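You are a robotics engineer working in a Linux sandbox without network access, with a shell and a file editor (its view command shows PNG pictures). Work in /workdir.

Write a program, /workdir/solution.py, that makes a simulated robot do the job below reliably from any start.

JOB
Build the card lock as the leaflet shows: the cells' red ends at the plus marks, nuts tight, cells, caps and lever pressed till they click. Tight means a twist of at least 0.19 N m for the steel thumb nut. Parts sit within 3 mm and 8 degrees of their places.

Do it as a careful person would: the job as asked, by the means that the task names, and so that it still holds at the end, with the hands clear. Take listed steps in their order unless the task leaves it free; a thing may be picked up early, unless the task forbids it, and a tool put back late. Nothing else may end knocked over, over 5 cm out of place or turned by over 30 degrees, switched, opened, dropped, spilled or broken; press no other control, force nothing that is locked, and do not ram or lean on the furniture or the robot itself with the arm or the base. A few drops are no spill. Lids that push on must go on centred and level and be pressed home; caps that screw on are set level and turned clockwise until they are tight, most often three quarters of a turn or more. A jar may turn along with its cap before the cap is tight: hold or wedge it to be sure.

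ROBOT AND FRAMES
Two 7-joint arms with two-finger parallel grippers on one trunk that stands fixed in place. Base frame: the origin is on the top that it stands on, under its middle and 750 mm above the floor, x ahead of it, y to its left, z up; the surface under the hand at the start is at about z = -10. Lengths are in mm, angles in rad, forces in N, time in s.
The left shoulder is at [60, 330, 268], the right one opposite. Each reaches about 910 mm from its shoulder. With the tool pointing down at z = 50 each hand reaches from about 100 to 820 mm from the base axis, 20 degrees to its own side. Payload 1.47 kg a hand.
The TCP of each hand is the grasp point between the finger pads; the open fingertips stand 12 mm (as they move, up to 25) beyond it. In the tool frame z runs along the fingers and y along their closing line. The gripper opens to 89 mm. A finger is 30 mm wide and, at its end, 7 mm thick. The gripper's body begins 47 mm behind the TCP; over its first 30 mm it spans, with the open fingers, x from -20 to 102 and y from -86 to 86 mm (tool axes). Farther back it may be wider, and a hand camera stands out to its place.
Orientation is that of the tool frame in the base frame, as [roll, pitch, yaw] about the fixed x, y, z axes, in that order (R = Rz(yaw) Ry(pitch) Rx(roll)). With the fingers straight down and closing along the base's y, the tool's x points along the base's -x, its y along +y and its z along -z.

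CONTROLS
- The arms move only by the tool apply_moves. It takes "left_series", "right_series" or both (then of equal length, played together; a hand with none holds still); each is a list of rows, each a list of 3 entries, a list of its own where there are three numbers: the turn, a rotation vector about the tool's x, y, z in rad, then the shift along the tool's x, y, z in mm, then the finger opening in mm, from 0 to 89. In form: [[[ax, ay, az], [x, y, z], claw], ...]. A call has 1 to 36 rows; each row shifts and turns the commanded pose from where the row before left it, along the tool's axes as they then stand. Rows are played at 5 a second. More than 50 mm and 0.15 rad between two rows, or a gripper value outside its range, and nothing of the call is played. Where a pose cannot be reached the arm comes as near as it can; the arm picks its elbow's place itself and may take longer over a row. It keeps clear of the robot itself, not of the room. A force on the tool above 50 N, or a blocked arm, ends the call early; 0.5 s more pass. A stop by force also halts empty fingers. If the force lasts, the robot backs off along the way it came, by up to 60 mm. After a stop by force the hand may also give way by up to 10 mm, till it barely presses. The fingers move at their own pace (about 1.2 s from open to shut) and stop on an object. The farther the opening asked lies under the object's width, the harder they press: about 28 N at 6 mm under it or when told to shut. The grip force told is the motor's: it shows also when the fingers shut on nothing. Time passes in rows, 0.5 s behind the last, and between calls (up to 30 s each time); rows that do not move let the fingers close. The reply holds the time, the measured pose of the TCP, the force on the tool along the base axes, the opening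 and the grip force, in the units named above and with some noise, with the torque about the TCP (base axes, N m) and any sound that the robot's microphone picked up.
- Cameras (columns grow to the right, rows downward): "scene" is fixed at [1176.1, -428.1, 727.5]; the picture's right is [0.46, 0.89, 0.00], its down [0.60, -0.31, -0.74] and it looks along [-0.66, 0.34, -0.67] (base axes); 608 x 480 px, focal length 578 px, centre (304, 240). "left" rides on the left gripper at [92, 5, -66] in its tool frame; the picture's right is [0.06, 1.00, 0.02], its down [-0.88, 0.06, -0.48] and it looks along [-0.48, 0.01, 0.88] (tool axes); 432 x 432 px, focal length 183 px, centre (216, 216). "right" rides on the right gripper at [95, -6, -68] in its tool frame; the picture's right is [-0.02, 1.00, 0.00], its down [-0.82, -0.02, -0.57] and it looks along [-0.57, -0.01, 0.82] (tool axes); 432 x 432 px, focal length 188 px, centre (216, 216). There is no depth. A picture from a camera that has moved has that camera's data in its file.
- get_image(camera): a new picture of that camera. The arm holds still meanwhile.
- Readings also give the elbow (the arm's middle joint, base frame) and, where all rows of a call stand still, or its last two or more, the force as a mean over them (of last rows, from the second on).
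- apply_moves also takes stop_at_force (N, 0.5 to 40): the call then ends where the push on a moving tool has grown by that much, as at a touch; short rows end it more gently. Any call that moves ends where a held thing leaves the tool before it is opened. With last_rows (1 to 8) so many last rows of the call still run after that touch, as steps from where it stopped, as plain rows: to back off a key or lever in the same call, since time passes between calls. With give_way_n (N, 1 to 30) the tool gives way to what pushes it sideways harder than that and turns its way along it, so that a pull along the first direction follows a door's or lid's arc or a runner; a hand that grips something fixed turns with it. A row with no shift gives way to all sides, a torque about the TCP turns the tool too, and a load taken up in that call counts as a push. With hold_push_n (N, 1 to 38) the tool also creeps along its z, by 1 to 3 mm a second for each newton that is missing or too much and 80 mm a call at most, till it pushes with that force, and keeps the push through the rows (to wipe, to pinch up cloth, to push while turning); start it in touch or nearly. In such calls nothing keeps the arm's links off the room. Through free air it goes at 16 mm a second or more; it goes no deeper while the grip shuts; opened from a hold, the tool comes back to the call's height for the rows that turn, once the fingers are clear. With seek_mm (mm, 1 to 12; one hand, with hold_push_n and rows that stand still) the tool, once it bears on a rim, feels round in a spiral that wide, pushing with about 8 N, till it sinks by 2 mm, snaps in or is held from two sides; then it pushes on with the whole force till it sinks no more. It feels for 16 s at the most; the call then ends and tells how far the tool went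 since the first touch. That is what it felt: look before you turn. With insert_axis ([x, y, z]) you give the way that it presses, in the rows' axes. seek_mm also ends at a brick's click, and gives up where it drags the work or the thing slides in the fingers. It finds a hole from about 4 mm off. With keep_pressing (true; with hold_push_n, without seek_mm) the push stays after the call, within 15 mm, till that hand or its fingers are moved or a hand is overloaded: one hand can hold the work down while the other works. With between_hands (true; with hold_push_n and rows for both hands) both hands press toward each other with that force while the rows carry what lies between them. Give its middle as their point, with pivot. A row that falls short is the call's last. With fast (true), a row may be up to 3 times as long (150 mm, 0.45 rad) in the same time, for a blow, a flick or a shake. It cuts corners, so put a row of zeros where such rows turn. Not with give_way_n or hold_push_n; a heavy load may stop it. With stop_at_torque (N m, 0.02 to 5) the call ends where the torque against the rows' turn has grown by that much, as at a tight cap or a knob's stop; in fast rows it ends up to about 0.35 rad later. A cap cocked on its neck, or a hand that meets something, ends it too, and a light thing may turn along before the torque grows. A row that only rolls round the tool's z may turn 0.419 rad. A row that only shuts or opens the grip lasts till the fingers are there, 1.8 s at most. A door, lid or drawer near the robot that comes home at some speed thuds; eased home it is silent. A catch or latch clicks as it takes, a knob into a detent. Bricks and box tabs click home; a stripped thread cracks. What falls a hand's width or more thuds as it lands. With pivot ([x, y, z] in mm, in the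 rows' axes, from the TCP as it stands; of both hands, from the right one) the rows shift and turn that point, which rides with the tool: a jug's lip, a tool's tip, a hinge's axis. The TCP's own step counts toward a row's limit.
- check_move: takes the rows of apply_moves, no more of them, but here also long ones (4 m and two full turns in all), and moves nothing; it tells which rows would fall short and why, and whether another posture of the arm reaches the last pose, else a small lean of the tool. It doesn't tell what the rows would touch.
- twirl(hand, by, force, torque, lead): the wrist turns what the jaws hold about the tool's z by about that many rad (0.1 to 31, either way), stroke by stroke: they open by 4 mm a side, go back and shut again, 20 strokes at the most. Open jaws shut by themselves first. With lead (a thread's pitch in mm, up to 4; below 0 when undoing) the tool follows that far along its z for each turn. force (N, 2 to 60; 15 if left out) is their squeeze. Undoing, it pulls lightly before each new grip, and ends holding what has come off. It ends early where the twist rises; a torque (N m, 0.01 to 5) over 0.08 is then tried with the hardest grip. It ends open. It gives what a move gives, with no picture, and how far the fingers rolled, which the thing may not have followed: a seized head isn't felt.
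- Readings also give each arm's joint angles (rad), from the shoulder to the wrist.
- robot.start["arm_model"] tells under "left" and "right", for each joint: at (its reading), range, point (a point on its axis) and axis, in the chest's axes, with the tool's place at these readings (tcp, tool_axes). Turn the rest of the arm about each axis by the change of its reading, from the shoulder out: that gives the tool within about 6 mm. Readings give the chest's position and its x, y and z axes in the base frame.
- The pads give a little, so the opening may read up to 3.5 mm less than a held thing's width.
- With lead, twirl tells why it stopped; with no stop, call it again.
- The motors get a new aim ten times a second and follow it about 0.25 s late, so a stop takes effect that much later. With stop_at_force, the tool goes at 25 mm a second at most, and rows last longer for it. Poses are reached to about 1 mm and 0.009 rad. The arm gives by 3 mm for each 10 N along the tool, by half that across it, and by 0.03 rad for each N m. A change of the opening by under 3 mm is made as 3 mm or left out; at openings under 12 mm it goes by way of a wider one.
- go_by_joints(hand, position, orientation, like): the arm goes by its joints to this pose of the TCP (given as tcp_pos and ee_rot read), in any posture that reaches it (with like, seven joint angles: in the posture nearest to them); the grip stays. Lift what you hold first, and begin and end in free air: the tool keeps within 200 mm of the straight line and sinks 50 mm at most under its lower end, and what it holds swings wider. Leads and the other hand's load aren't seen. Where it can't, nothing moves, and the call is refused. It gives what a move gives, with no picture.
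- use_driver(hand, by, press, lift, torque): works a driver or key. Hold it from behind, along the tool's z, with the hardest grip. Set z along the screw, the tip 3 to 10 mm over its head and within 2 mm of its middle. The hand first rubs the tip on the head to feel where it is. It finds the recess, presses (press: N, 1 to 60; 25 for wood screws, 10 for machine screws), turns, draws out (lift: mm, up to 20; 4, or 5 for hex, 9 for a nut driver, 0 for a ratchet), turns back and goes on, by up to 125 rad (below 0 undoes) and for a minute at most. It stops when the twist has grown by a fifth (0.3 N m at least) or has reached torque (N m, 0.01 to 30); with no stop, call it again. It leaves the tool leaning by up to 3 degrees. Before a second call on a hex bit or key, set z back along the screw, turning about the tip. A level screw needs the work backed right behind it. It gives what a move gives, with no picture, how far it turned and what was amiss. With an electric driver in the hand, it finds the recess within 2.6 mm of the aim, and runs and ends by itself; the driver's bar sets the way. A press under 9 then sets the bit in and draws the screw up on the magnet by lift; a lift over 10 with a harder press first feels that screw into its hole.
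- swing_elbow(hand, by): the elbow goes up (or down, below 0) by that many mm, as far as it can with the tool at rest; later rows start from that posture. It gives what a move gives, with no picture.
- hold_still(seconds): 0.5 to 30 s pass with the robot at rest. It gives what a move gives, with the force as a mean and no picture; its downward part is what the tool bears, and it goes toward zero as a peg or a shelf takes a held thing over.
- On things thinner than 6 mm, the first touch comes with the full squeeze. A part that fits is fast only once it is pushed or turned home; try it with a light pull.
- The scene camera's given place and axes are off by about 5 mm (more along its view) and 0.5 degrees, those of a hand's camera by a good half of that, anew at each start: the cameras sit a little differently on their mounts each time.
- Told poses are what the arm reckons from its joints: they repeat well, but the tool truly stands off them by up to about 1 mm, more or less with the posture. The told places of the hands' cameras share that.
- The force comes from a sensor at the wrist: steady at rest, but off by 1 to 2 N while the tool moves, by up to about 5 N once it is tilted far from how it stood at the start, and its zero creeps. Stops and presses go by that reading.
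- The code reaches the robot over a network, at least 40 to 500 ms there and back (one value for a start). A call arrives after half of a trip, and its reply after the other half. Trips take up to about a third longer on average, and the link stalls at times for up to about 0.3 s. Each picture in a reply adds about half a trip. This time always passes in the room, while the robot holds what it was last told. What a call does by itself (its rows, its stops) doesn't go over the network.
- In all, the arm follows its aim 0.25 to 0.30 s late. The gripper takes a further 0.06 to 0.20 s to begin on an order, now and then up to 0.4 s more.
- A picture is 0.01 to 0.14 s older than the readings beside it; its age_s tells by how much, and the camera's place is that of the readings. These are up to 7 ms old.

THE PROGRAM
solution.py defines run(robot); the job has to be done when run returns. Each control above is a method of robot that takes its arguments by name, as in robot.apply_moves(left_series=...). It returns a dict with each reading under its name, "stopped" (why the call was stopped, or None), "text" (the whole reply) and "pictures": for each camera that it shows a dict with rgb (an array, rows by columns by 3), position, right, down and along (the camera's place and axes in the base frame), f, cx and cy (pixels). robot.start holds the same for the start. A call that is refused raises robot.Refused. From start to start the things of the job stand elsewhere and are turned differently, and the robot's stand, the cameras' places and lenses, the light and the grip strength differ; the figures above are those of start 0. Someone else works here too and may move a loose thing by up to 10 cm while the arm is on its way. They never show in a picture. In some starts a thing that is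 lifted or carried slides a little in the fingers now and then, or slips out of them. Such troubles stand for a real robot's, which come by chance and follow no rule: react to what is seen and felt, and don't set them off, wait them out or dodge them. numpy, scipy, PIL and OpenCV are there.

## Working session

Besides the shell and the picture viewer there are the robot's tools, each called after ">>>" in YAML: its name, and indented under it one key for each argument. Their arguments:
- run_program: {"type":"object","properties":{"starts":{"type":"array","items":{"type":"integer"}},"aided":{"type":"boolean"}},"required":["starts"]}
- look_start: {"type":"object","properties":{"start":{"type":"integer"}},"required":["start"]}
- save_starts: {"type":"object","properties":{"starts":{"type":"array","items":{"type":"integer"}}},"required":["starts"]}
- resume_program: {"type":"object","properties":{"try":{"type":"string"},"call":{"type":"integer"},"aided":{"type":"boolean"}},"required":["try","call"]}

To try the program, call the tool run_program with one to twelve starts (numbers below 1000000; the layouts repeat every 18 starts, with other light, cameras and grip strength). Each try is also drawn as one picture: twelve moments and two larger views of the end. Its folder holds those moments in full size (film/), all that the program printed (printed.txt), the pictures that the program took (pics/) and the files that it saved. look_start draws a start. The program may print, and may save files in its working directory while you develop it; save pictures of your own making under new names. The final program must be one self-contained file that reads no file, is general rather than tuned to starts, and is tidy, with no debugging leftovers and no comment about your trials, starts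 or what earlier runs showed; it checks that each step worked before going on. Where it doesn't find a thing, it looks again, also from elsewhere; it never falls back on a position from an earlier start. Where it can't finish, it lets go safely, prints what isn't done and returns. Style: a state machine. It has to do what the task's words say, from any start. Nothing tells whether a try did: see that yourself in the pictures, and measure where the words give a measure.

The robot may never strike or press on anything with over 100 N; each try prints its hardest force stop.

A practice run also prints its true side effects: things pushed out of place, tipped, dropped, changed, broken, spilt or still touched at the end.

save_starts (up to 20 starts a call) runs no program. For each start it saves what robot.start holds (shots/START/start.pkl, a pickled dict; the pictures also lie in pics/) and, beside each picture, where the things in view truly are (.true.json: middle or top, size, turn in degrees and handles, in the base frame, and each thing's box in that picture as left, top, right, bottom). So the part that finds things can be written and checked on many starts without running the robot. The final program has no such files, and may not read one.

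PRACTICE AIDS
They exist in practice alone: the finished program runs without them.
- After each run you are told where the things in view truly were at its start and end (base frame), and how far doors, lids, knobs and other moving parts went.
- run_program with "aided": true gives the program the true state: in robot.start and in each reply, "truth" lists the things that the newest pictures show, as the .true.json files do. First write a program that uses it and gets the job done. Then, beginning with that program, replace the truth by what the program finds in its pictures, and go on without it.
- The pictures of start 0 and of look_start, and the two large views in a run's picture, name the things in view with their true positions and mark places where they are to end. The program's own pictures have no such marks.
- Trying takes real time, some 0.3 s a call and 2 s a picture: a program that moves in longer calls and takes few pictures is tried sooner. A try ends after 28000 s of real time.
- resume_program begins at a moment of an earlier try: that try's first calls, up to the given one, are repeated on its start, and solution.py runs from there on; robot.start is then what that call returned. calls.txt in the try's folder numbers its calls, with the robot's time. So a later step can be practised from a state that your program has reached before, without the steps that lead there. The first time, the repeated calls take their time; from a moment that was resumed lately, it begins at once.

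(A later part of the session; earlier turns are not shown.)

```bash
cd /workdir && cat src/f_bench.py
```

```text
# ---------------------------------------------------------------------------
# What lies where
# ---------------------------------------------------------------------------

NEAREST_X = 70
FAINT, LIKELY, CERTAIN = 0.13, 0.23, 0.35


class Relief:
    """A map of how high things stand, with a cell for each square millimetre."""
    CORNER, SIZE = np.array([-100, -750]), np.array([1200, 1500])

    def __init__(self, floor, parts=()):
        self.heights = np.full(self.SIZE, floor, np.float32)
        self.widened = {}
        for part in parts:
            window, heights = footprint(part.shape, part.pose.tobytes())
            self.heights[window] = np.maximum(self.heights[window], heights)

    @classmethod
    def cells(cls, points):
        return np.clip(np.round(points[..., :2]).astype(int) - cls.CORNER, 0, cls.SIZE - 1)

    def under(self, points, margin=0):
        """The greatest height within a margin of each point."""
        if margin not in self.widened:
            kernel = cv2.getStructuringElement(cv2.MORPH_ELLIPSE if margin < 5 else cv2.MORPH_RECT, (2 * margin + 1,) * 2)
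            self.widened[margin] = cv2.dilate(self.heights, kernel)
        cells = self.cells(points)
        return self.widened[margin][cells[..., 0], cells[..., 1]]

    def headroom(self, points, margin):
        return (points[:, 2] - self.under(points, margin)).min()


@functools.lru_cache
def footprint(shape, pose_bytes):
    """The window of a relief that a thing covers, and its heights there."""
    pose = np.frombuffer(pose_bytes).reshape(4, 4)
    extent = place(pose, corners(shape.low, shape.high))
    low, high = (Relief.cells(end) for end in (extent.min(0), extent.max(0)))
    window = np.s_[low[0]:high[0] + 1, low[1]:high[1] + 1]
    inward, top, depth = inverse(pose), extent[:, 2].max() + 1, np.ptp(extent[:, 2]) + 2
    heights = []
    for line in np.mgrid[window].transpose(1, 2, 0) + Relief.CORNER:
        starts = np.c_[line, np.full(len(line), top)]
        shares = shape.meets(place(inward, starts), place(inward, starts - depth * Z))
        heights.append(np.where(shares < 1, top - depth * shares, -np.inf))
    return window, np.float32(heights)


def nearest_views(views, point, screens, most):
    showing = [view for view in views if view.shows(point[None], screens)[0]]
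    return sorted(showing, key=lambda view: length(view.eye - point))[:most]


class Plan:
    """What the views show at each height over a square of ground, as seen from above."""
    STOREY = 5.0

    def __init__(self, views, middle, reach, ground, screens, cell=1.5):
        self.views, self.ground, self.cell = views, ground, cell
        line = np.arange(-reach, reach, cell)
        cells = np.dstack(np.meshgrid(middle[0] + line, middle[1] + line))
        heights = ground.under(cells)
        self.points = np.dstack([cells, blurred(heights, 8 / cell)]).astype(np.float32)
        self.on_board = heights > ground.heights.min()
        rise, run = np.gradient(self.points[..., 2], cell)
        self.border = doubled(np.dstack([-rise, run])) * ramp(np.hypot(rise, run), 0.05, 0.2)[..., None]
        self.masks = [view.mask(screens) for view in views]
        self.storeys, self.layers = {}, {}

    def storey(self, number):
        """The colours, the grain and the upright edges at one height, mostly from the nearest views."""
        if number not in self.storeys:
            points = self.points + np.float32(number * self.STOREY * Z)
            sums = np.zeros(points.shape[:2] + (7,), np.float32)
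            for view, mask in zip(self.views, self.masks):
                rays = np.float32(view.eye) - points
                weights = (200 * rays[..., 2] / np.einsum("ijk,ijk->ij", rays, rays)) ** 3
                x, y, wide, high = cv2.boundingRect((weights > 0.012).astype(np.uint8))
                if wide:
                    window = np.s_[y:y + high, x:x + wide]
                    pixels = view.project(points[window])
                    image = sample(blurred(view.rgb, 0.6), pixels) / view.camera.tint
                    lines, border = grain(image), self.border[window]
                    lines -= np.maximum((lines * border).sum(2, keepdims=True), 0) * border
                    upright = (lines * doubled(rays[window][..., :2])).sum(2)
                    found = np.dstack([image, lines, upright, np.ones_like(upright)])
                    sums[window] += (weights[window] * sample(mask, pixels, cv2.INTER_NEAREST))[..., None] * found
            sums[points[..., 0] < NEAREST_X] = 0
            sums /= sums[..., 6:] + np.float32([1e-6] * 3 + [0.02] * 4)
            self.storeys[number] = sums.astype(np.float16)
        return self.storeys[number]

    def layer(self, name, height, stride):
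        """One measure at one height. Steel tells nothing off the board, where the table is as grey."""
        key = name, round(height / self.STOREY), stride
        if key not in self.layers:
            storey = self.storey(key[1])
            if name in ("cos", "sin", "upright"):
                layer = np.float32(storey[..., 3 + ("cos", "sin", "upright").index(name)])
            else:
                layer = likeness(np.float32(storey[..., :3]), name) * storey[..., 6] * (self.on_board | (name != "steel"))
            self.layers[key] = blurred(layer, 0.4 * stride + 0.2)[::stride, ::stride].copy()
        return self.layers[key]

    def merits(self, shape, attitude, stride):
        """A map of the merit of a thing that lies on the ground in some attitude."""
        above = place(inverse(attitude), 1e4 * Z)
        points, tangents = shape.outline(above, 200)
        terms = []
        for point, run, weight in zip(place(attitude, points), tangents @ attitude[:3, :3].T, balanced(tangents)):
            if abs(run[2]) > 0.8:
                terms.append(("upright", point, weight))
            else:
                terms += zip(("cos", "sin"), (point, point), weight * doubled(run[None, :2])[0])
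        shows = ~shape.hides(shape.skin, above)
        for n, paint in enumerate(shape.paints):
            patch = thinned(shape.skin[shows & (shape.patches == n)], 24)
            terms += [(paint, point, 0.3 / len(shape.paints) / len(patch)) for point in place(attitude, patch)]
        size, rim = len(self.points[::stride]), int(shape.radius / self.cell / stride) + 2
        total = np.zeros((size + 2 * rim,) * 2, np.float32)
        for name, point, weight in terms:
            x, y = rim - np.round(point[:2] / self.cell / stride).astype(int)
            total[y:y + size, x:x + size] += np.float32(weight) * self.layer(name, point[2], stride)
        return total[rim:-rim, rim:-rim]

    def sightings(self, shape, rest):
        """Rough poses of a thing in one of its rests that differ from each other, the likeliest first."""
        tip, period = rest
        stride = round((4.5 if shape.radius > 50 else 3 if period else 1.5) / self.cell)
        peaks = []
        for yaw in fan(int(period * np.clip(shape.radius / 5, 2.5, 16)) + 1, period):
            attitude = turn(yaw * Z) @ turn(tip) @ shift(-shape.middle)
            attitude[2, 3] -= place(attitude, shape.edges)[:, 2].min()
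            merits = self.merits(shape, attitude, stride)
            rows, columns = np.nonzero((merits == cv2.dilate(merits, np.ones((9, 9)))) & (merits > 0.03))
            for n in np.argsort(merits[rows, columns])[-12:]:
                peaks.append((merits[rows[n], columns[n]], self.points[stride * rows[n], stride * columns[n]], attitude))
        taken = []
        for _, spot, attitude in sorted(peaks, key=lambda peak: -peak[0]):
            if all(length(spot - other) > shape.radius or (period > 4 and np.vdot(attitude[:3, :3], lie[:3, :3]) < 1)
                   for other, lie in taken):
                taken.append((spot, attitude))
                yield shift(spot) @ attitude


@dataclass(eq=False)
class Part:
    kind: str
    shape: Shape
    pose: np.ndarray
    rating: Rating = None

    @property
    def middle(self):
        return place(self.pose, self.shape.middle)


class Bench:
    """The board, the lock as far as it is built, and the loose parts found so far."""

    def __init__(self, pose, scale, columns):
        self.pose, self.scale = pose, scale
        self.shapes = {kind: Shape(solids, scale) for kind, solids in SOLIDS.items()}
        self.lock = Part("chassis", self.shapes["chassis"], pose)
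        self.lock_solids = list(SOLIDS["chassis"])
        self.offsets = {None: np.eye(4)}
        self.parts = []
        table = pose[2, 3] + TABLE_TOP * scale
        board, *self.fixtures = [Part("board", Shape([solid], scale), pose) for solid in SOLIDS["board"]]
        self.ground = Relief(table, [board])
        for x, y in columns:
            foot = box(2 * Z, (156, 156, 4), "black") if y else rod(ORIGIN, Z, 50, 58, "steel")
            self.fixtures += [Part("column", Shape([solid]), shift(x, y, table))
                              for solid in (foot, rod(ORIGIN, Z, 300, 52, "steel"))]
        self.fixtures.append(Part("leaflet", Shape([box((0, 170, -2), (600, 340, 4), "steel")], scale),
                                  pose @ shift(0, 152 * scale, TABLE_TOP) @ turn(0.94 * X)))

    def things(self, but=None):
        return [part for part in (*self.fixtures, self.lock, *self.parts) if part is not but]

    def screens(self, but=None):
        """The shapes and poses of all that is bulky enough to hide something."""
        return [(part.shape, part.pose) for part in self.things(but) if part.kind != "board" or part.shape.high[2] > 5]

    def relief(self, but=None, floor=-np.inf):
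        """The relief of all things, filled up to a floor that lies so much above the board."""
        return Relief(np.maximum(self.ground.heights, self.pose[2, 3] + floor), self.things(but))

    def vacant(self, shape, pose):
        """Whether a thing at this pose would be clear of all that is known."""
        points = place(pose, thinned(shape.hull, 200))
        return all((other.gap(place(inverse(where), points)) < 1).mean() < 0.2 for other, where in self.screens())

    def bedded(self, shape, pose, ground):
        """A level pose, laid on the ground and tilted as the thing would lie across the board's edge."""
        points = place(pose, thinned(shape.hull, 200))
        middle, heights = points.mean(0), ground.under(points)
        if ground is self.ground:
            if not 0.1 < np.mean(heights > self.pose[2, 3] - 5) < 0.65:
                return shift((np.median(heights) - points[:, 2].min()) * Z) @ pose
            slope = np.linalg.lstsq(points[:, :2] - middle[:2], heights - heights.mean(), rcond=None)[0]
            pose = swing(pose, arc(Z, unit(np.r_[-slope, 1])), middle)
        return shift(-ground.headroom(place(pose, shape.hull), 0) * Z) @ pose

    @staticmethod
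    def leeway(shape, pose, relief):
        """How far a rough pose may be off: on even ground a thing lies flat."""
        under = thinned(place(pose, shape.hull), 300)[:, None, :2] + lattice(4, 4)
        tilt = min(0.25, 7 / shape.radius)
        if np.ptp(relief.under(under)) < 1:
            return slack((1.5, 1.5, 0.4), (0.012, 0.012, tilt / 2))
        return slack(2.5, (tilt, tilt, tilt / 2))

    def plan(self, views, middle=None, reach=480, on_lock=False):
        """A plan of the ground about the lock, or one in which the lock counts as ground."""
        middle = place(self.pose, -70 * Y) if middle is None else middle
        if on_lock:
            return Plan(views, middle, reach, Relief(self.ground.heights, [self.lock]), self.screens(but=self.lock))
        return Plan(views, middle, reach, self.ground, self.screens())

    def search(self, kind, plan, most=7, hints=()):
        """The places where a plan's views show something like a thing, the likeliest first."""
        shape, screens, relief = self.shapes[kind], self.screens(), self.relief()
        rough = list(hints)
        for n, rest in enumerate(RESTS[kind]):
            poses = (self.bedded(shape, pose, plan.ground) for pose in plan.sightings(shape, rest))
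            rough += itertools.islice((pose for pose in poses if self.vacant(shape, pose)), most - 3 * (n > 0))
        plan.layers.clear()
        found = []
        for pose in rough:
            views = nearest_views(plan.views, place(pose, shape.middle) + 6 * Z, screens, 4)
            doubt = self.leeway(shape, pose, relief)
            pose = fit(shape, anneal(shape, pose, views, doubt, screens), views, doubt / 4, (1.2, 1, 0.8), screens)
            if self.vacant(shape, pose):
                found.append(Part(kind, shape, pose, rate(shape, pose, views, screens)))
        return sorted(found, key=lambda part: -part.rating.merit)

    def track(self, views, guess=None):
        """Follows the lock, which lies loose on the board; tells whether the views show it."""
        lock, screens = self.lock, self.screens(but=self.lock)
        pose = lock.pose if guess is None else guess
        tries = []
        for spread in (0, 3, 8, 8):
            doubt = slack((spread + 1, spread + 1, 0.01), (1e-5, 1e-5, 0.005 * (spread + 1)))
            pose = anneal(lock.shape, pose, views, doubt, screens) if spread else pose
            pose = fit(lock.shape, pose, views, doubt, screens=screens)
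            tries.append((rate(lock.shape, pose, views, screens).edges - 0.04 * bool(spread), pose))
            log("track", spread, (inverse(lock.pose) @ pose)[:2, 3], rotvec(inverse(lock.pose) @ pose)[2] * 57.3, tries[-1][0])
            if tries[-1][0] > CERTAIN:
                break
        edges, pose = max(tries, key=lambda each: each[0])
        if edges > LIKELY:
            lock.pose = pose
        return edges > LIKELY

    def refind(self, views):
        """Looks for the lock farther off; tells whether the views show it."""
        lock = self.lock
        plan = Plan(views, lock.middle, 320, self.ground, self.screens(but=lock))
        guesses = (pose for pose in plan.sightings(lock.shape, RESTS["chassis"][0]) if pose[:3, 0] @ lock.pose[:3, 0] > 0)
        return any(self.track(views, shift((lock.pose - guess)[2, 3] * Z) @ guess) for guess in itertools.islice(guesses, 2))

    def anchor(self, view):
        """Shifts a view so that the lock shows just where it is known to be."""
        lock = self.lock
        seen = fit(lock.shape, lock.pose, [view], slack(0.4, 0.001), screens=self.screens(but=lock))
        view.move(lock.pose @ inverse(seen))

    def seat(self, step):
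        spot = np.multiply(step.seat, self.scale)
        return self.lock.pose @ shift(*place(self.offsets[step.host], spot + 15 * Z)[:2], spot[2])

    def build_in(self, part, step):
        """From now on the part counts as a piece of the lock."""
        pose = inverse(self.lock.pose) @ part.pose
        self.offsets[part.kind] = swing(pose, -rotvec(pose)[2] * pose[:3, 2]) @ shift(np.multiply(step.seat, -self.scale))
        self.lock_solids = [solid for solid in self.lock_solids
                            if part.shape.gap(place(inverse(pose), solid.edges * self.scale)).max() > 1]
        pose[:3, 3] /= self.scale
        self.lock_solids += [solid.moved(pose) for solid in SOLIDS[part.kind]]
        self.lock.shape = Shape(self.lock_solids, self.scale)
        self.parts.remove(part)

    def free_spots(self, part):
        """Points on the board, each with the room that is free about it."""
        free = np.abs(self.relief(but=part).heights - self.pose[2, 3]) < 1
        room = Relief(cv2.distanceTransform(free.astype(np.uint8), cv2.DIST_L2, 3))
        grid = lattice(380, 15)
        spots = place(self.pose, np.c_[grid, np.zeros(len(grid))])
        return spots, room.under(spots)
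```

```bash
cd /workdir && cat src/g_pilot.py
```

```text
# ---------------------------------------------------------------------------
# Ways among the things
# ---------------------------------------------------------------------------

BERTH = 20
UNSEEN_HEIGHT = 25
ATTITUDES = [turn(yaw * Z) @ DOWNWARD @ turn(lean) for yaw in fan(12) for lean in np.c_[lattice(0.6, 0.3), np.zeros(21)]]


def surface(low, high, step):
    lines = [np.linspace(a, b, int((b - a) / step) + 2) for a, b in zip(low, high)]
    points = np.stack(np.meshgrid(*lines), -1).reshape(-1, 3)
    return points[((points == low) | (points == high)).any(1)]


@functools.lru_cache
def hand_points(opening):
    """Points on the fingers' ends, and on the rest of the hand."""
    boxes = hand_boxes(opening)
    ends = boxes[:, 1, 2] > -20 + fingertip(opening)
    return (np.vstack([surface(*corner, 3.5) for corner in boxes[ends]]),
            np.vstack([surface(*corner, 11) for corner in boxes[~ends]]))


def clearance(relief, tool, opening, margin=1):
    """How far the hand could sink before it touches anything."""
    fingers, rest = hand_points(round(opening))
    return min(relief.headroom(place(tool, fingers), margin), relief.headroom(place(tool, rest), 8) - 5)


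def tilt(tool):
    return np.arccos(np.clip(-tool[2, 2], -1, 1))


def raised(pose, level):
    return shift(max(0.0, level - pose[2, 3]) * Z) @ pose


def bearing(azimuth, slant):
    return np.array([np.cos(azimuth) * np.sin(slant), np.sin(azimuth) * np.sin(slant), np.cos(slant)])


class Pilot:
    """Takes the hands from place to place, one at a time, while the other waits aside."""

    def __init__(self, rig, bench):
        self.rig, self.bench = rig, bench

    def nearest_arms(self, point):
        return sorted(self.rig.arms, key=lambda arm: length(arm.chain.shoulder - point) + 100 * arm.parked)

    def may_reach(self, arm, tool):
        """Whether the wrist would be neither too far off nor too near a shoulder."""
        wrist = place(tool, -247 * Z)
        return (length(wrist - arm.chain.shoulder) < 730
                and all(length((wrist - each.chain.shoulder)[:2]) > 195 for each in self.rig.arms))

    def posture(self, arm, tool):
        return arm.chain.solve(tool) if self.may_reach(arm, tool) else None

    def may_roll(self, arm, tool, roll):
        """Whether the wrist can roll so far from a pose in one go."""
        ends = [self.posture(arm, tool @ turn(share * roll * Z)) for share in (-0.2, 1.2)]
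        return all(angles is not None for angles in ends) and np.abs(ends[1] - ends[0]).max() < np.pi

    def route(self, arm, goal):
        """The lowest clear way from above the hand to above a goal, as the joints would swing, or None."""
        relief = self.bench.relief(but=arm.load, floor=UNSEEN_HEIGHT)
        body = np.vstack(hand_points(round(arm.width)))[::2]
        if arm.load:
            body = np.vstack([body, place(arm.hold, thinned(arm.load.shape.hull, 400))])
        for level in np.arange(min(arm.aim[2, 3], goal[2, 3]), 420, 15):
            start, end = raised(arm.aim, level), raised(goal, level)
            if min(relief.headroom(place(tool, body), BERTH) for tool in (start, end)) < 12:
                continue
            first, last = arm.chain.solve(start, 0), self.posture(arm, end)
            if last is not None:
                way = arm.chain.sweep(arm.reading("joint angles") if first is None else first, last)
                if all(relief.headroom(place(tool, body), BERTH) > 10 for tool in way):
                    return [start, *way[1:-1], end]
        return None

    def cross(self, arm, goal):
        """Goes up, across and down to a pose; tells whether there was a way."""
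        way = self.route(arm, goal)
        if way is None or not arm.reaches(*way, goal):
            return False
        arm.parked = False
        for leg, step in ((way[:1], 30), (way[1:], ROW_SHIFT), ([goal], 12)):
            if rows_needed(arm.aim, leg[-1]) > 0.04:
                arm.follow(*leg, step=step)
        drift(arm)
        return True

    def travel(self, arm, goal):
        """Crosses to a pose, if need be after untwisting the arm; tells whether there was a way."""
        if self.posture(arm, goal) is None:
            return False
        self.park(self.rig.other(arm))
        if self.cross(arm, goal):
            return True
        if not arm.twisted:
            return False
        self.park(arm)
        return self.cross(arm, goal)

    def park(self, arm):
        """Takes a hand aside, where its arm has room to untwist."""
        if not arm.parked:
            side = np.sign(arm.chain.shoulder[1])
            rest = shift(arm.chain.shoulder + (190, side * 250, 60)) @ turn((np.pi + 0.9 * side) * Z) @ DOWNWARD
            if not self.cross(arm, rest):
                arm.follow(raised(arm.aim, 200))
            if arm.twisted or rows_needed(arm.aim, rest) > 1:
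                arm.jump(rest, arm.chain.solve(rest))
            arm.parked = True

    def watch(self, arms, target, direction, distance, aslant=0.6):
        """A view of a point from a direction, looking at most so much aslant, or None if no hand gets there."""
        relief = self.bench.relief(floor=UNSEEN_HEIGHT - 10)
        body = np.vstack(hand_points(WIDE_OPEN))
        for farther, arm in itertools.product((0, 30, 70), arms):
            eye, mount = target + (distance + farther) * direction, arm.camera.mount
            options = []
            for attitude in ATTITUDES:
                tool = shift(eye) @ attitude @ shift(-mount[:3, 3])
                seen = place(inverse(tool @ mount), target)
                off_centre = length(seen[:2] / max(seen[2], 1) + (0, 0.25))
                if off_centre < aslant and relief.headroom(place(tool, body), BERTH) > 14:
                    options.append((off_centre + tilt(tool) + 0.4 * length(rotvec(inverse(arm.aim) @ tool)), tool))
            options = (tool for _, tool in sorted(options, key=lambda option: option[0]))
            for tool in itertools.islice((tool for tool in options if self.posture(arm, tool) is not None), 3):
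                if self.travel(arm, tool):
                    arm.grip(WIDE_OPEN)
                    return arm.look()
        return None

    def circle(self, arms, target, distance, screens=(), count=3):
        """Views of a point from several sides."""
        heading = np.arctan2(arms[0].aim[1, 0], arms[0].aim[0, 0])
        views = []
        for azimuth, slant in ((1.7, 0.5), (-1.7, 0.5), (0, 0.6), (3.1, 0.4), (0.9, 0.6), (-0.9, 0.6), (0, 0)):
            direction = bearing(heading + azimuth, slant)
            ray = np.array([target + 8 * Z, target + distance * direction])
            rays = [(shape, place(inverse(pose), ray)) for shape, pose in screens]
            if len(views) < count and not any(shape.hides(ray[:1], ray[1])[0] for shape, ray in rays):
                views += filter(None, [self.watch(arms, target, direction, distance)])
        return views


# ---------------------------------------------------------------------------
# Grasps
# ---------------------------------------------------------------------------

MOST_TILT = 1.42
DEPTHS = np.arange(-6, 8.1, 0.5)


@dataclass
class Grasp:
    """A way to take a part from a start to a goal, with the tool's pose on it before and after the jaws shut."""
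    cost: float
    arm: Arm
    tool: np.ndarray
    held: np.ndarray
    width: float
    opening: float
    release: float
    start: np.ndarray
    goal: np.ndarray


def twins(kind):
    return [turn(yaw * Z) for yaw in fan(TWINS[kind])]


@dataclass(eq=False)
class Pinch:
    """The jaws' frame on a part, its width there, and for each depth of the fingertips the cost of
    how little they hold. Jaws that come on askew square the part up as they shut."""
    jaws: np.ndarray
    width: float
    costs: np.ndarray
    squared: "Pinch" = None

    def tool(self, depth):
        return self.jaws @ shift((depth - fingertip(self.width)) * Z)


@functools.lru_cache
def pinches(kind, shape):
    found = []
    for (pose, size), flip, pitch in itertools.product(PINCHES[kind], fan(2 if TWINS[kind] == 1 else 1), fan(40)):
        pose, size = shift((shape.scale - 1) * pose[:3, 3]) @ pose, np.multiply(size, shape.scale)
        jaws = pose @ turn(flip * Z) @ turn(pitch * Y)
        hull, contacts = (place(inverse(jaws), each) for each in (shape.hull, place(pose, surface(-size / 2, size / 2, 2))))
        proud = hull[np.abs(hull[:, 1]) > size[1] / 2 + 1]
        for aside in (0, 5, -5, 9, -9):
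            bites, fouls = (np.minimum(15 - np.abs(each[:, :1] - aside), DEPTHS - each[:, 2:]).max(0, initial=-9)
                            for each in (contacts, proud))
            costs = np.where((bites > 2.4) & (fouls < -1.5), 3 / np.clip(bites, 1, 14) + abs(aside) / 15, np.inf)
            if costs.min() < np.inf:
                square = Pinch(jaws @ shift(aside * X), size[1], costs)
                found += [Pinch(square.jaws @ turn(roll * X), size[1], costs + 3 * abs(roll), square)
                          for roll in ((0,) if kind == "lever" else (0, 0.2, -0.2))]
    return found


class Reach:
    """How well the hands can pinch a part at any of some poses.

    Each of the gaps is how much wider the jaws open, the margin that they keep, and a cost.
    """

    def __init__(self, pilot, relief, poses, gaps):
        self.pilot, self.relief, self.poses, self.gaps = pilot, relief, np.array(poses), gaps
        self.options = functools.cache(self.options)

    def least_tilt(self, pinch):
        return np.arccos(np.clip(-(self.poses[:, 2, :3] @ pinch.jaws[:3, 2]).min(), -1, 1))

    def deepest(self, pose, pinch, gap, margin):
        """The greatest depth of the fingertips at which the hand is clear, open or shut."""
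        def blocked(depth):
            tool = pose @ pinch.tool(depth)
            return any(clearance(self.relief, tool, pinch.width + more, margin) < 1 for more in (2 * margin, gap))

        depths = DEPTHS[pinch.costs < np.inf]
        if any(map(blocked, (depths[0], -15, -30))):
            return -np.inf
        return depths[bisect.bisect(depths, False, lo=1, key=blocked) - 1]

    def strain(self, arm, tool):
        """The cost of the posture that an arm needs there and on its way out."""
        cost = 0.0
        for pose in (tool, tool @ shift(-40 * Z), shift(60 * Z) @ tool):
            angles = self.pilot.posture(arm, pose)
            if angles is None:
                return np.inf
            cost = max(cost, 0.2 * (angles[3] - 1.8) ** 2 + ramp(angles[3], 2.6, 2.9) + ramp(abs(angles[6]), 2.6, 3)
                       + ramp(abs(angles[5]), 0.4, 0.1))
        return cost

    def options(self, pinch):
        """For each arm that can, and each depth, the cheapest way as (cost, number of the pose, opening)."""
        best = {}
        for number, pose in enumerate(self.poses):
            tool = pose @ pinch.tool(3)
            arms = [arm for arm in self.pilot.rig.arms if tilt(tool) < MOST_TILT and self.pilot.may_reach(arm, tool)]
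            limits = [(self.deepest(pose, pinch, gap, margin), gap, cost) for gap, margin, cost in self.gaps if arms]
            for arm in arms if arms and max(limits)[0] > -np.inf else ():
                strain = self.strain(arm, tool) + 2 * tilt(tool)
                for limit, gap, cost in limits if strain < np.inf else ():
                    best[arm] = [min(old, (strain + cost, number, pinch.width + gap)) if depth <= limit else old
                                 for depth, old in zip(DEPTHS, best.get(arm, itertools.repeat((np.inf, 0, 0))))]
        return best


class GraspPlanner:
    """Finds grasps with which a hand can take a part and also bring it to one of some poses."""

    def __init__(self, pilot, part):
        self.pilot, self.part = pilot, part
        self.relief = pilot.bench.relief(but=part)

    def source(self, pose):
        return Reach(self.pilot, self.relief, [pose @ twin for twin in twins(self.part.kind)],
                     ((18, 3, 0), (10, 2, 0.3), (6, 1, 0.9)))

    def target(self, poses, short):
        return Reach(self.pilot, self.relief, [shift(short * Z) @ pose for pose in poses], ((10, 1, 0), (4, 1, 0.1)))

    def grasps(self, source, target):
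        """The grasps, the cheapest first."""
        bounds = {}
        for pinch in pinches(self.part.kind, self.part.shape):
            tilts = source.least_tilt(pinch), target.least_tilt(pinch.squared)
            if max(tilts) < MOST_TILT:
                bounds[pinch] = 2 * tilts[0] + 3 * tilts[1] + pinch.costs.min()
        found = []
        for pinch in sorted(bounds, key=bounds.get):
            if len(found) > 3 and bounds[pinch] > min(grasp.cost for grasp in found):
                break
            if len(target.poses) <= len(source.poses) and not target.options(pinch.squared) or not source.options(pinch):
                continue
            picks, puts = source.options(pinch), target.options(pinch.squared)
            for arm in (arm for arm in picks if arm in puts):
                costs = [bite + pick[0] + 1.5 * put[0] for bite, pick, put in zip(pinch.costs, picks[arm], puts[arm])]
                n = np.argmin(costs)
                if costs[n] < np.inf:
                    (_, start, opening), (_, goal, release) = picks[arm][n], puts[arm][n]
                    found.append(Grasp(costs[n], arm, pinch.tool(DEPTHS[n]), pinch.squared.tool(DEPTHS[n]),
                                       pinch.width, opening, release, source.poses[start], target.poses[goal]))
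        return sorted(found, key=lambda grasp: grasp.cost)
```

```bash
cd /workdir && cat src/h_job.py
```

```text
# ---------------------------------------------------------------------------
# The job
# ---------------------------------------------------------------------------

USUAL_SCALE = 0.96
SEARCH_ORDER = (("cover", "circuit", "cassette", "cap", "cell", "motor", "lens"), ("lever", "nut", "spindle"))
MOST_SETBACKS, MOST_STATES, MOST_HOPS, MOST_STROKES = 4, 45, 22, 40
STROKE, TIGHT = 1.4, 0.27
PUSHES = (14, 22, 30, 38)


def settled(part):
    """The part's pose; a cell's is rolled so that its z points up."""
    if part.kind != "cell":
        return part.pose
    axis = part.pose[:3, 0]
    side = unit(np.cross(Z, axis))
    return frame(axis, side, np.cross(axis, side), part.pose[:3, 3])


def leaning(pose):
    return np.arccos(np.clip(pose[2, 2], -1, 1))


class Hunch:
    """Where a seat may lie, off from where it was seen: shifts along x and y, and turns about z."""

    def __init__(self, span):
        dice = np.random.default_rng(0)
        self.spots = dice.normal(size=(1500, 3)) * (1.5, 1.5, 0.008)
        self.spots[0] = 0
        self.metric = np.array([1, 1, span])
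        self.weights = 1 / (1 + (length(self.spots[:, :2]) / 0.8) ** 2)
        self.fits = np.array([self.near(spot) for spot in self.spots])

    def near(self, spot):
        return np.exp(-(length((self.spots - spot) * self.metric) / 0.7) ** 4)

    def best_after_miss(self, spot):
        self.weights *= 1 - 0.85 * self.near(spot)
        return self.spots[np.argmax(self.fits @ self.weights)]


class Job:
    """A state machine: each state is a method that returns the next one."""

    def __init__(self, robot):
        self.rig = Rig(robot)
        self.steps = list(LEAFLET)
        self.views = [View(robot.start["pictures"][arm.side], arm.camera, arm.width) for arm in self.rig.arms]
        self.bench = self.pilot = self.part = self.grasp = None
        self.suspects = []
        self.direct = self.tight = False
        self.setbacks = self.states = 0

    def run(self, state=None):
        state = state or self.find_chassis
        while state and self.states < MOST_STATES and self.setbacks <= MOST_SETBACKS:
            self.states += 1
            enter(self, state)
            try:
                state = state()
            except (Setback, self.rig.robot.Refused) as setback:
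                print(f"Setback: {setback}.")
                self.setbacks += 1
                state = self.recover
        if self.steps:
            self.give_up()

    @property
    def step(self):
        return self.steps[0]

    @property
    def arm(self):
        return self.grasp.arm

    @property
    def fast(self):
        return {None: True, "click": self.rig.clicks > 0, "thread": self.tight}[self.step.fastening]

    def set_up(self, pose, scale):
        columns = [arm.chain.shoulder[:2] for arm in self.rig.arms] + [(0, 0)]
        self.bench = Bench(pose, scale, columns)
        self.pilot = Pilot(self.rig, self.bench)

    def overview(self, height):
        """Views that show each spot of the board, and of the table about it, twice from near by."""
        bench, views = self.bench, []
        middle = place(bench.pose, -70 * Y)
        spots = place(bench.pose, [(x, y, 15) for n, x in enumerate(range(-385, 386, 110))
                                   for y in range(-290, 151, 110)[::SIGNS[(n + self.setbacks) % 2]]])
        for arm in sorted(self.rig.arms, key=lambda arm: arm.parked):
            nearer = length(spots - arm.chain.shoulder) <= length(spots - self.rig.other(arm).chain.shoulder)
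            for spot in spots[nearer & (spots[:, 0] > NEAREST_X + 40)]:
                if sum(length(view.eye - spot) < 1.45 * height for view in nearest_views(views, spot, (), 2)) < 2:
                    tries = (self.pilot.watch([arm], spot + inward * unit(middle - spot), Z, height, 0.35)
                             for inward in (40, 100, 160))
                    views += itertools.islice(filter(None, tries), 1)
        return views

    def find_chassis(self):
        shape = Shape(SOLIDS["chassis"], USUAL_SCALE)
        pose = next(Plan(self.views, (450, 0), 450, Relief(2.0), []).sightings(shape, RESTS["chassis"][0]))
        self.set_up(pose, USUAL_SCALE)
        self.pilot.park(self.rig.arms[1])
        middle = place(pose, PLATE_TOP * Z)
        for arm in self.rig.arms:
            heading = np.arctan2(*(middle - arm.chain.shoulder)[1::-1])
            for yaw, slant, lean in ((-0.5, 0.35, 0), (-1.8, 0, 0.4), (-3.1, 0.6, -0.3), (-4.5, 0.3, 0), (-5.7, 0, 0.4)):
                eye = middle + 200 * bearing(heading + yaw + np.pi, slant)
                tool = shift(eye) @ turn((heading + yaw) * Z) @ DOWNWARD @ turn(lean * Y) @ shift(-arm.camera.mount[:3, 3])
                if self.pilot.travel(arm, tool):
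                    self.views.append(arm.look())
        for doubt in (slack((5, 5, 6), (1e-4, 1e-4, 0.03)), slack(2, (1e-4, 1e-4, 0.01))):
            pose = anneal(shape, pose, self.views[::2], doubt)
        self.views += self.overview(190)
        self.set_up(*calibrate(pose, USUAL_SCALE, self.views))
        log("chassis", self.bench.pose[:3, 3], self.bench.scale, rate(self.bench.shapes["chassis"], self.bench.pose, self.views[2:8]))
        return self.take_stock

    def survey(self):
        self.views = self.overview((160, 190, 140)[self.setbacks % 3])
        if not (self.bench.track(nearest_views(self.views, self.bench.lock.middle, (), 5)) or self.bench.refind(self.views)):
            raise Setback("the lock is not seen")
        return self.take_stock

    def take_stock(self):
        bench = self.bench
        before, bench.parts = bench.parts, []
        self.suspects = list(before)
        for kinds in SEARCH_ORDER:
            plan = bench.plan(self.views)
            for kind in kinds:
                wanted = sum(step.kind == kind for step in self.steps)
                hints = [part.pose for part in before if part.kind == kind]
                for part in bench.search(kind, plan, hints=hints) if wanted else ():
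                    if wanted and part.rating.merit > LIKELY and bench.vacant(part.shape, part.pose):
                        bench.parts.append(part)
                        note(self, "found", part)
                        wanted -= 1
                    else:
                        self.suspects.append(part)
        if self.setbacks:
            self.suspects += bench.search(self.step.kind, bench.plan(self.views, bench.lock.middle, 190, on_lock=True))
        return self.locate

    def locate(self):
        bench, kind = self.bench, self.step.kind
        self.suspects = [part for part in self.suspects if part.rating.merit > FAINT and bench.vacant(part.shape, part.pose)]
        guesses = [part for part in bench.parts + self.suspects if part.kind == kind]
        if not guesses:
            raise Setback(f"no {kind} is seen")
        guess = max(guesses, key=lambda part: (part is self.part, part.rating.merit))
        views = self.pilot.circle(self.pilot.nearest_arms(guess.middle), guess.middle, 120 + 0.7 * guess.shape.radius,
                                  bench.screens(but=guess))
        bench.parts = [part for part in bench.parts if part is not guess]
        self.suspects = [part for part in self.suspects if part.kind != kind or length(part.middle - guess.middle) > 60]
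        for reach, on_lock in ((20, False), (130, False), (80, True)):
            found = bench.search(kind, bench.plan(views, guess.middle, guess.shape.radius + reach, on_lock), 4, [guess.pose])
            for part in found[:2]: note(self, f"close {reach}", part)
            if found and found[0].rating.merit > CERTAIN:
                self.part = found[0]
                bench.parts = [part for part in bench.parts if length(part.middle - self.part.middle) > 8] + [self.part]
                return self.choose_grasp if length(self.part.middle - guess.middle) < 30 else self.locate
            self.suspects += [part for part in found[:1] if length(part.middle - guess.middle) > 40 and part.rating.merit > LIKELY]
        if any(part.kind == kind and part.rating.merit > LIKELY - 0.04 * self.setbacks for part in self.suspects):
            return self.locate
        raise Setback(f"the {kind} is not where it was seen")

    def seats(self):
        return [self.bench.seat(self.step) @ twin for twin in twins(self.step.kind)]

    def stopovers(self, planner, seats):
        """Sets of poses on a free spot that bring the part nearer to being built in, the best first."""
        part = self.part
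        spots, room = self.bench.free_spots(part)
        stretch = np.max([np.abs(length((spots - arm.chain.shoulder)[:, :2]) - 460) for arm in self.rig.arms], axis=0)
        spot = spots[np.argmax(np.minimum(room, part.shape.radius + 40) - 0.15 * stretch)]

        def lying(tips):
            poses = (shift(spot) @ turn(yaw * Z) @ turn(tip) @ shift(-part.shape.middle) for tip in tips for yaw in fan(12))
            poses = (shift((spot[2] - place(pose, part.shape.hull)[:, 2].min()) * Z) @ pose for pose in poses)
            return [pose for pose in poses if planner.relief.headroom(place(pose, part.shape.hull), 3) > -1]

        if part.kind == "lever":
            poses = lying((QUARTER * Y, -QUARTER * Y))
            costs = [min((grasp.cost for grasp in planner.grasps(planner.source(pose), seats)), default=np.inf) for pose in poses]
            log(spot, np.array(costs))
            for more in (0.5, 1.2, 9):
                yield [pose for pose, cost in zip(poses, costs) if cost < min(costs) + more]
            yield lying([HALF * Y])
        else:
            yield lying([ORIGIN])
            for tip in (0.4, 0.8, 1.15, QUARTER, 2.15):
                if tip < leaning(part.pose) - 0.3:
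                    yield lying([tip * sign * axis for sign in SIGNS for axis in (X, Y)])
        yield lying([rotvec(part.pose)])

    def choose_grasp(self):
        part = self.part
        planner = GraspPlanner(self.pilot, part)
        source, seats = planner.source(settled(part)), planner.target(self.seats(), self.step.short)
        stopovers = (planner.target(poses, 2) for poses in self.stopovers(planner, seats) if poses)
        for target in itertools.chain([seats], stopovers):
            for grasp in planner.grasps(source, target)[:6]:
                tool = grasp.start @ grasp.tool
                log("grasp", target is seats, grasp.arm.side, f"{grasp.cost:.2f} tilt {tilt(tool):.2f}/{tilt(grasp.goal @ grasp.tool):.2f}", place(grasp.tool, fingertip(grasp.width) * Z), grasp.opening - grasp.width, grasp.release - grasp.width)
                if self.pilot.travel(grasp.arm, tool @ shift(-40 * Z)) and grasp.arm.reaches(tool):
                    self.grasp, self.direct, part.pose = grasp, target is seats, grasp.start
                    return self.pick
        raise Setback(f"there is no grasp on the {part.kind}")

    def pick(self):
        arm, part, grasp = self.arm, self.part, self.grasp
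        screens = self.bench.screens(but=part)
        view = arm.look()
        part.pose = fit(part.shape, part.pose, [view], slack((0.5, 0.5, 0.2), 0.003), screens=screens)
        log("pregrasp", (part.pose - grasp.start)[:3, 3], rate(part.shape, part.pose, [view], screens))
        if rate(part.shape, part.pose, [view], screens).edges < LIKELY:
            return self.locate
        arm.grip(grasp.opening)
        left = arm.feel((part.pose @ grasp.tool - arm.aim)[:3, 3], 5, step=3)
        if left > 3:
            raise Setback(f"the fingers met something on their way to the {part.kind}")
        arm.grip(0)
        log("left", left, "width", arm.width - grasp.width, arm.reading("grip_force"), arm.reading("ft_force"))
        if not -4.5 < arm.width - grasp.width < 3:
            raise Setback(f"the fingers missed the {part.kind}")
        miss = inverse(arm.pose) @ part.pose @ grasp.tool
        grasp.held = grasp.held @ inverse(shift(miss[:3, 3] * (1, 0, 1)) @ turn(rotvec(miss) * Y))
        arm.load, arm.hold = part, inverse(grasp.held)
        self.rig.clicks, self.tight = 0, False
        arm.follow(shift(20 * Z) @ arm.aim, step=10)
        self.check_hold()
        return self.carry if self.direct else self.set_down

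    def holds(self):
        """Whether the part is still between the fingers. If not, it is to be sought below the hand."""
        arm = self.arm
        if arm.load:
            arm.load.pose = arm.pose @ arm.hold
            if arm.width < self.grasp.width - 5:
                fall = self.bench.relief(but=arm.load).headroom(place(arm.load.pose, arm.load.shape.hull), 0)
                arm.load.pose = shift(-fall * Z) @ arm.load.pose
                arm.load = None
        return bool(arm.load)

    def check_hold(self):
        """Looks how the part sits in the hand, where it may have slid, and gives the view."""
        arm, part = self.arm, self.part
        if not self.holds():
            raise Setback(f"the {part.kind} has left the hand")
        view = arm.look()
        kept = fit(part.shape, view.tool @ inverse(self.grasp.held), [view], slack(0.5, 0.01, view.tool))
        slide = slack((1, 0.3, 1), (0.01, 0.12, 0.01), view.tool) + slack((0, 0, 4), 0)
        slid = fit(part.shape, anneal(part.shape, kept, [view], slide), [view], slide / 9)
        merits = [rate(part.shape, pose, [view]).edges for pose in (kept, slid)]
        pixels = [view.project(place(pose, part.shape.edges)) for pose in (kept, slid)]
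        part.pose = kept
        if merits[1] > merits[0] + 0.12 and length(pixels[1] - pixels[0]).mean() > 1.5:
            part.pose, self.grasp.held = slid, inverse(slid) @ view.tool
        held(self, view, kept, slid, merits)
        arm.hold = inverse(view.tool) @ part.pose
        return view

    def clear_height(self, goal, margin):
        """How far above a pose the load and the fingers are just clear of all within a margin."""
        arm, part = self.arm, self.part
        body = np.vstack([part.shape.hull, place(inverse(arm.hold), hand_points(round(arm.width))[0])])
        return -self.bench.relief(but=part).headroom(place(goal, body), margin)

    def hover(self, goal):
        if not self.pilot.travel(self.arm, shift((self.clear_height(goal, BERTH) + 15) * Z) @ goal @ inverse(self.arm.hold)):
            raise Setback(f"there is no way for the {self.part.kind}")

    def let_go(self):
        arm = self.arm
        self.part.pose = arm.pose @ arm.hold
        arm.grip(self.grasp.release)
        arm.load = None
        arm.follow(shift(1.5 * Z) @ arm.aim, shift(1.5 * Z) @ arm.aim @ shift(-35 * Z), step=9)

    def set_down(self):
        arm, goal = self.arm, self.grasp.goal
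        self.hover(goal)
        self.check_hold()
        arm.feel((goal @ inverse(arm.hold) - arm.aim)[:3, 3] - 2 * Z, 3, step=2)
        self.let_go()
        return self.locate

    def goal(self):
        """The one of the seats for which the grasp was chosen."""
        return max(self.seats(), key=lambda seat: seat[:3, 0] @ self.grasp.goal[:3, 0])

    def carry(self):
        goal = self.goal()
        self.hover(goal)
        if not self.bench.track([self.check_hold()]):
            raise Setback("the lock is not where it was")
        return self.insert if length((self.goal() - goal)[:3, 3]) < 5 else self.carry

    def land(self, spot, level):
        """Lowers the load from a level above its seat, but off by a spot; tells how it then stands off the seat."""
        arm, goal = self.arm, self.goal()
        home = shift(*spot[:2], 0) @ swing(goal, spot[2] * Z) @ inverse(arm.hold)
        start = shift(level * Z) @ home
        arm.follow(raised(arm.aim, start[2, 3]), start, step=6)
        arm.feel(-(level + 7) * Z, 3, lean=True)
        if not self.holds():
            raise Setback(f"the {self.part.kind} has left the hand")
        off = (self.part.pose - goal)[:3, 3]
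        log("land", spot * (1, 1, 57.3), "->", off, rotvec(self.part.pose @ inverse(goal)) * 57.3, arm.reading("ft_force"), heard(self))
        return np.r_[off[:2], rotvec(self.part.pose @ inverse(goal))[2]], off[2]

    def insert(self):
        arm, step = self.arm, self.step
        level = self.clear_height(self.goal(), 3) + 3
        arm.follow(shift((level + 2) * Z) @ self.goal() @ inverse(arm.hold), step=10)
        if not self.bench.track([self.check_hold()]):
            raise Setback("the lock is not where it was")
        rim, depth = step.rim * self.bench.scale, step.rim - step.snug
        if depth < 3:
            rim = self.land(-6 * self.bench.lock.pose[:3, 0], level)[1]
        hunch, spot = Hunch(self.part.shape.high[0]), ORIGIN
        for _ in range(MOST_HOPS):
            spot, height = self.land(spot, level)
            if height < rim - 0.45 * depth:
                self.let_go()
                return self.fasten
            spot, level = hunch.best_after_miss(spot), height + 3
        raise Setback(f"the {step.kind} does not go into its seat")

    def fasten(self):
        return self.inspect if self.fast else {"click": self.press, "thread": self.tighten}[self.step.fastening]

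    def stand_over(self, homes, height):
        """Brings the hand to above the first of some poses that it can, and gives that pose."""
        for home in sorted(homes, key=lambda home: rows_needed(self.arm.aim, home)):
            if self.pilot.travel(self.arm, shift(height * Z) @ home):
                return home
        raise Setback(f"the hand does not get over the {self.step.kind}")

    def press(self):
        arm, step = self.arm, self.step
        top = self.bench.seat(step) @ shift((self.part.shape.high[2] + fingertip(0)) * Z)
        homes = [top @ turn(yaw * Z) @ DOWNWARD for yaw in fan(4)]
        home = self.stand_over(homes, step.rim + 12)
        arm.grip(0)
        arm.feel(-(step.rim + 16) * Z, 3, step=2)
        log("touch", (arm.pose - home)[:3, 3], arm.reading("ft_force"), heard(self))
        for push in PUSHES:
            if not self.fast:
                arm.play(arm.still(10), hold_push_n=push)
                log("push", push, (arm.pose - home)[:3, 3], rotvec(arm.pose @ inverse(home)) * 57.3, arm.reading("ft_force"), heard(self))
        arm.back_off()
        self.part.pose = self.goal() if self.fast else self.part.pose
        return self.inspect

    def tighten(self):
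        arm, width = self.arm, self.grasp.width
        hub = self.bench.seat(self.step) @ shift((5.5 + fingertip(width)) * Z)
        homes = [hub @ turn(yaw * Z) @ DOWNWARD @ turn(-STROKE / 2 * Z) for yaw in fan(2)]
        home = self.stand_over([home for home in homes if self.pilot.may_roll(arm, home, STROKE)], 26)
        arm.grip(width + 8)
        if arm.feel(-26 * Z, 4, step=2.5) > 3:
            raise Setback("the fingers do not get round the nut")
        for _ in range(MOST_STROKES):
            stopped = self.rig.call("twirl", hand=arm.side, by=STROKE, torque=TIGHT, lead=1.0)["stopped"]
            log("twirl", (arm.pose - home)[:3, 3], rotvec(inverse(home) @ arm.pose), arm.width - width, heard(self))
            arm.aim, arm.opening = arm.pose, width + 8
            if stopped:
                self.tight = "torque asked for" in stopped
                break
            arm.roll_to(home)
        arm.back_off()
        self.part.pose = self.goal() if self.fast else self.part.pose
        return self.inspect

    def inspect(self):
        bench, part, step = self.bench, self.part, self.step
        views = self.pilot.circle([self.arm], part.middle, 120 + 0.7 * part.shape.radius, count=2)
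        if not bench.track(views):
            raise Setback("the lock is not where it was")
        for view in views:
            bench.anchor(view)
        screens, doubt = bench.screens(but=part), slack(1.5, 1.5 / part.shape.radius)
        part.pose = fit(part.shape, anneal(part.shape, part.pose, views, doubt, screens), views, doubt, screens=screens)
        part.pose, part.rating = settled(part), rate(part.shape, part.pose, views, screens)
        off = inverse(self.goal()) @ part.pose
        askew = leaning(off) if TWINS[step.kind] > 4 else length(rotvec(off))
        log("SEAT", part.kind, (inverse(bench.seat(step)) @ part.pose)[:3, 3], askew * 57.3, part.rating, self.fast)
        note(self, "seat", part)
        if part.rating.edges < LIKELY:
            return self.locate
        if not self.fast and length(off[:2, 3]) < 3 and askew < 0.2:
            return self.fasten
        if step.fastening != "click" and (length(off[:3, 3]) > 2.7 or askew > 0.13) or not self.fast:
            return self.choose_grasp
        bench.build_in(part, step)
        self.steps.pop(0)
        self.setbacks = self.states = 0
        return self.locate if self.steps else self.finish

    def recover(self):
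        """Puts back what the hand still holds, or frees the hand, so that the bench can be looked over anew."""
        if self.grasp and self.holds():
            self.grasp.goal = self.grasp.start
            self.set_down()
        else:
            for arm in (arm for arm in self.rig.arms if not arm.parked):
                arm.grip(max(arm.opening, arm.width + 6))
                arm.back_off()
        return self.survey

    def finish(self):
        for arm in self.rig.arms:
            self.pilot.park(arm)
        return None

    def give_up(self):
        print("Not done:", ", ".join(step.kind for step in self.steps))


def run(robot):
    Job(robot).run()
```

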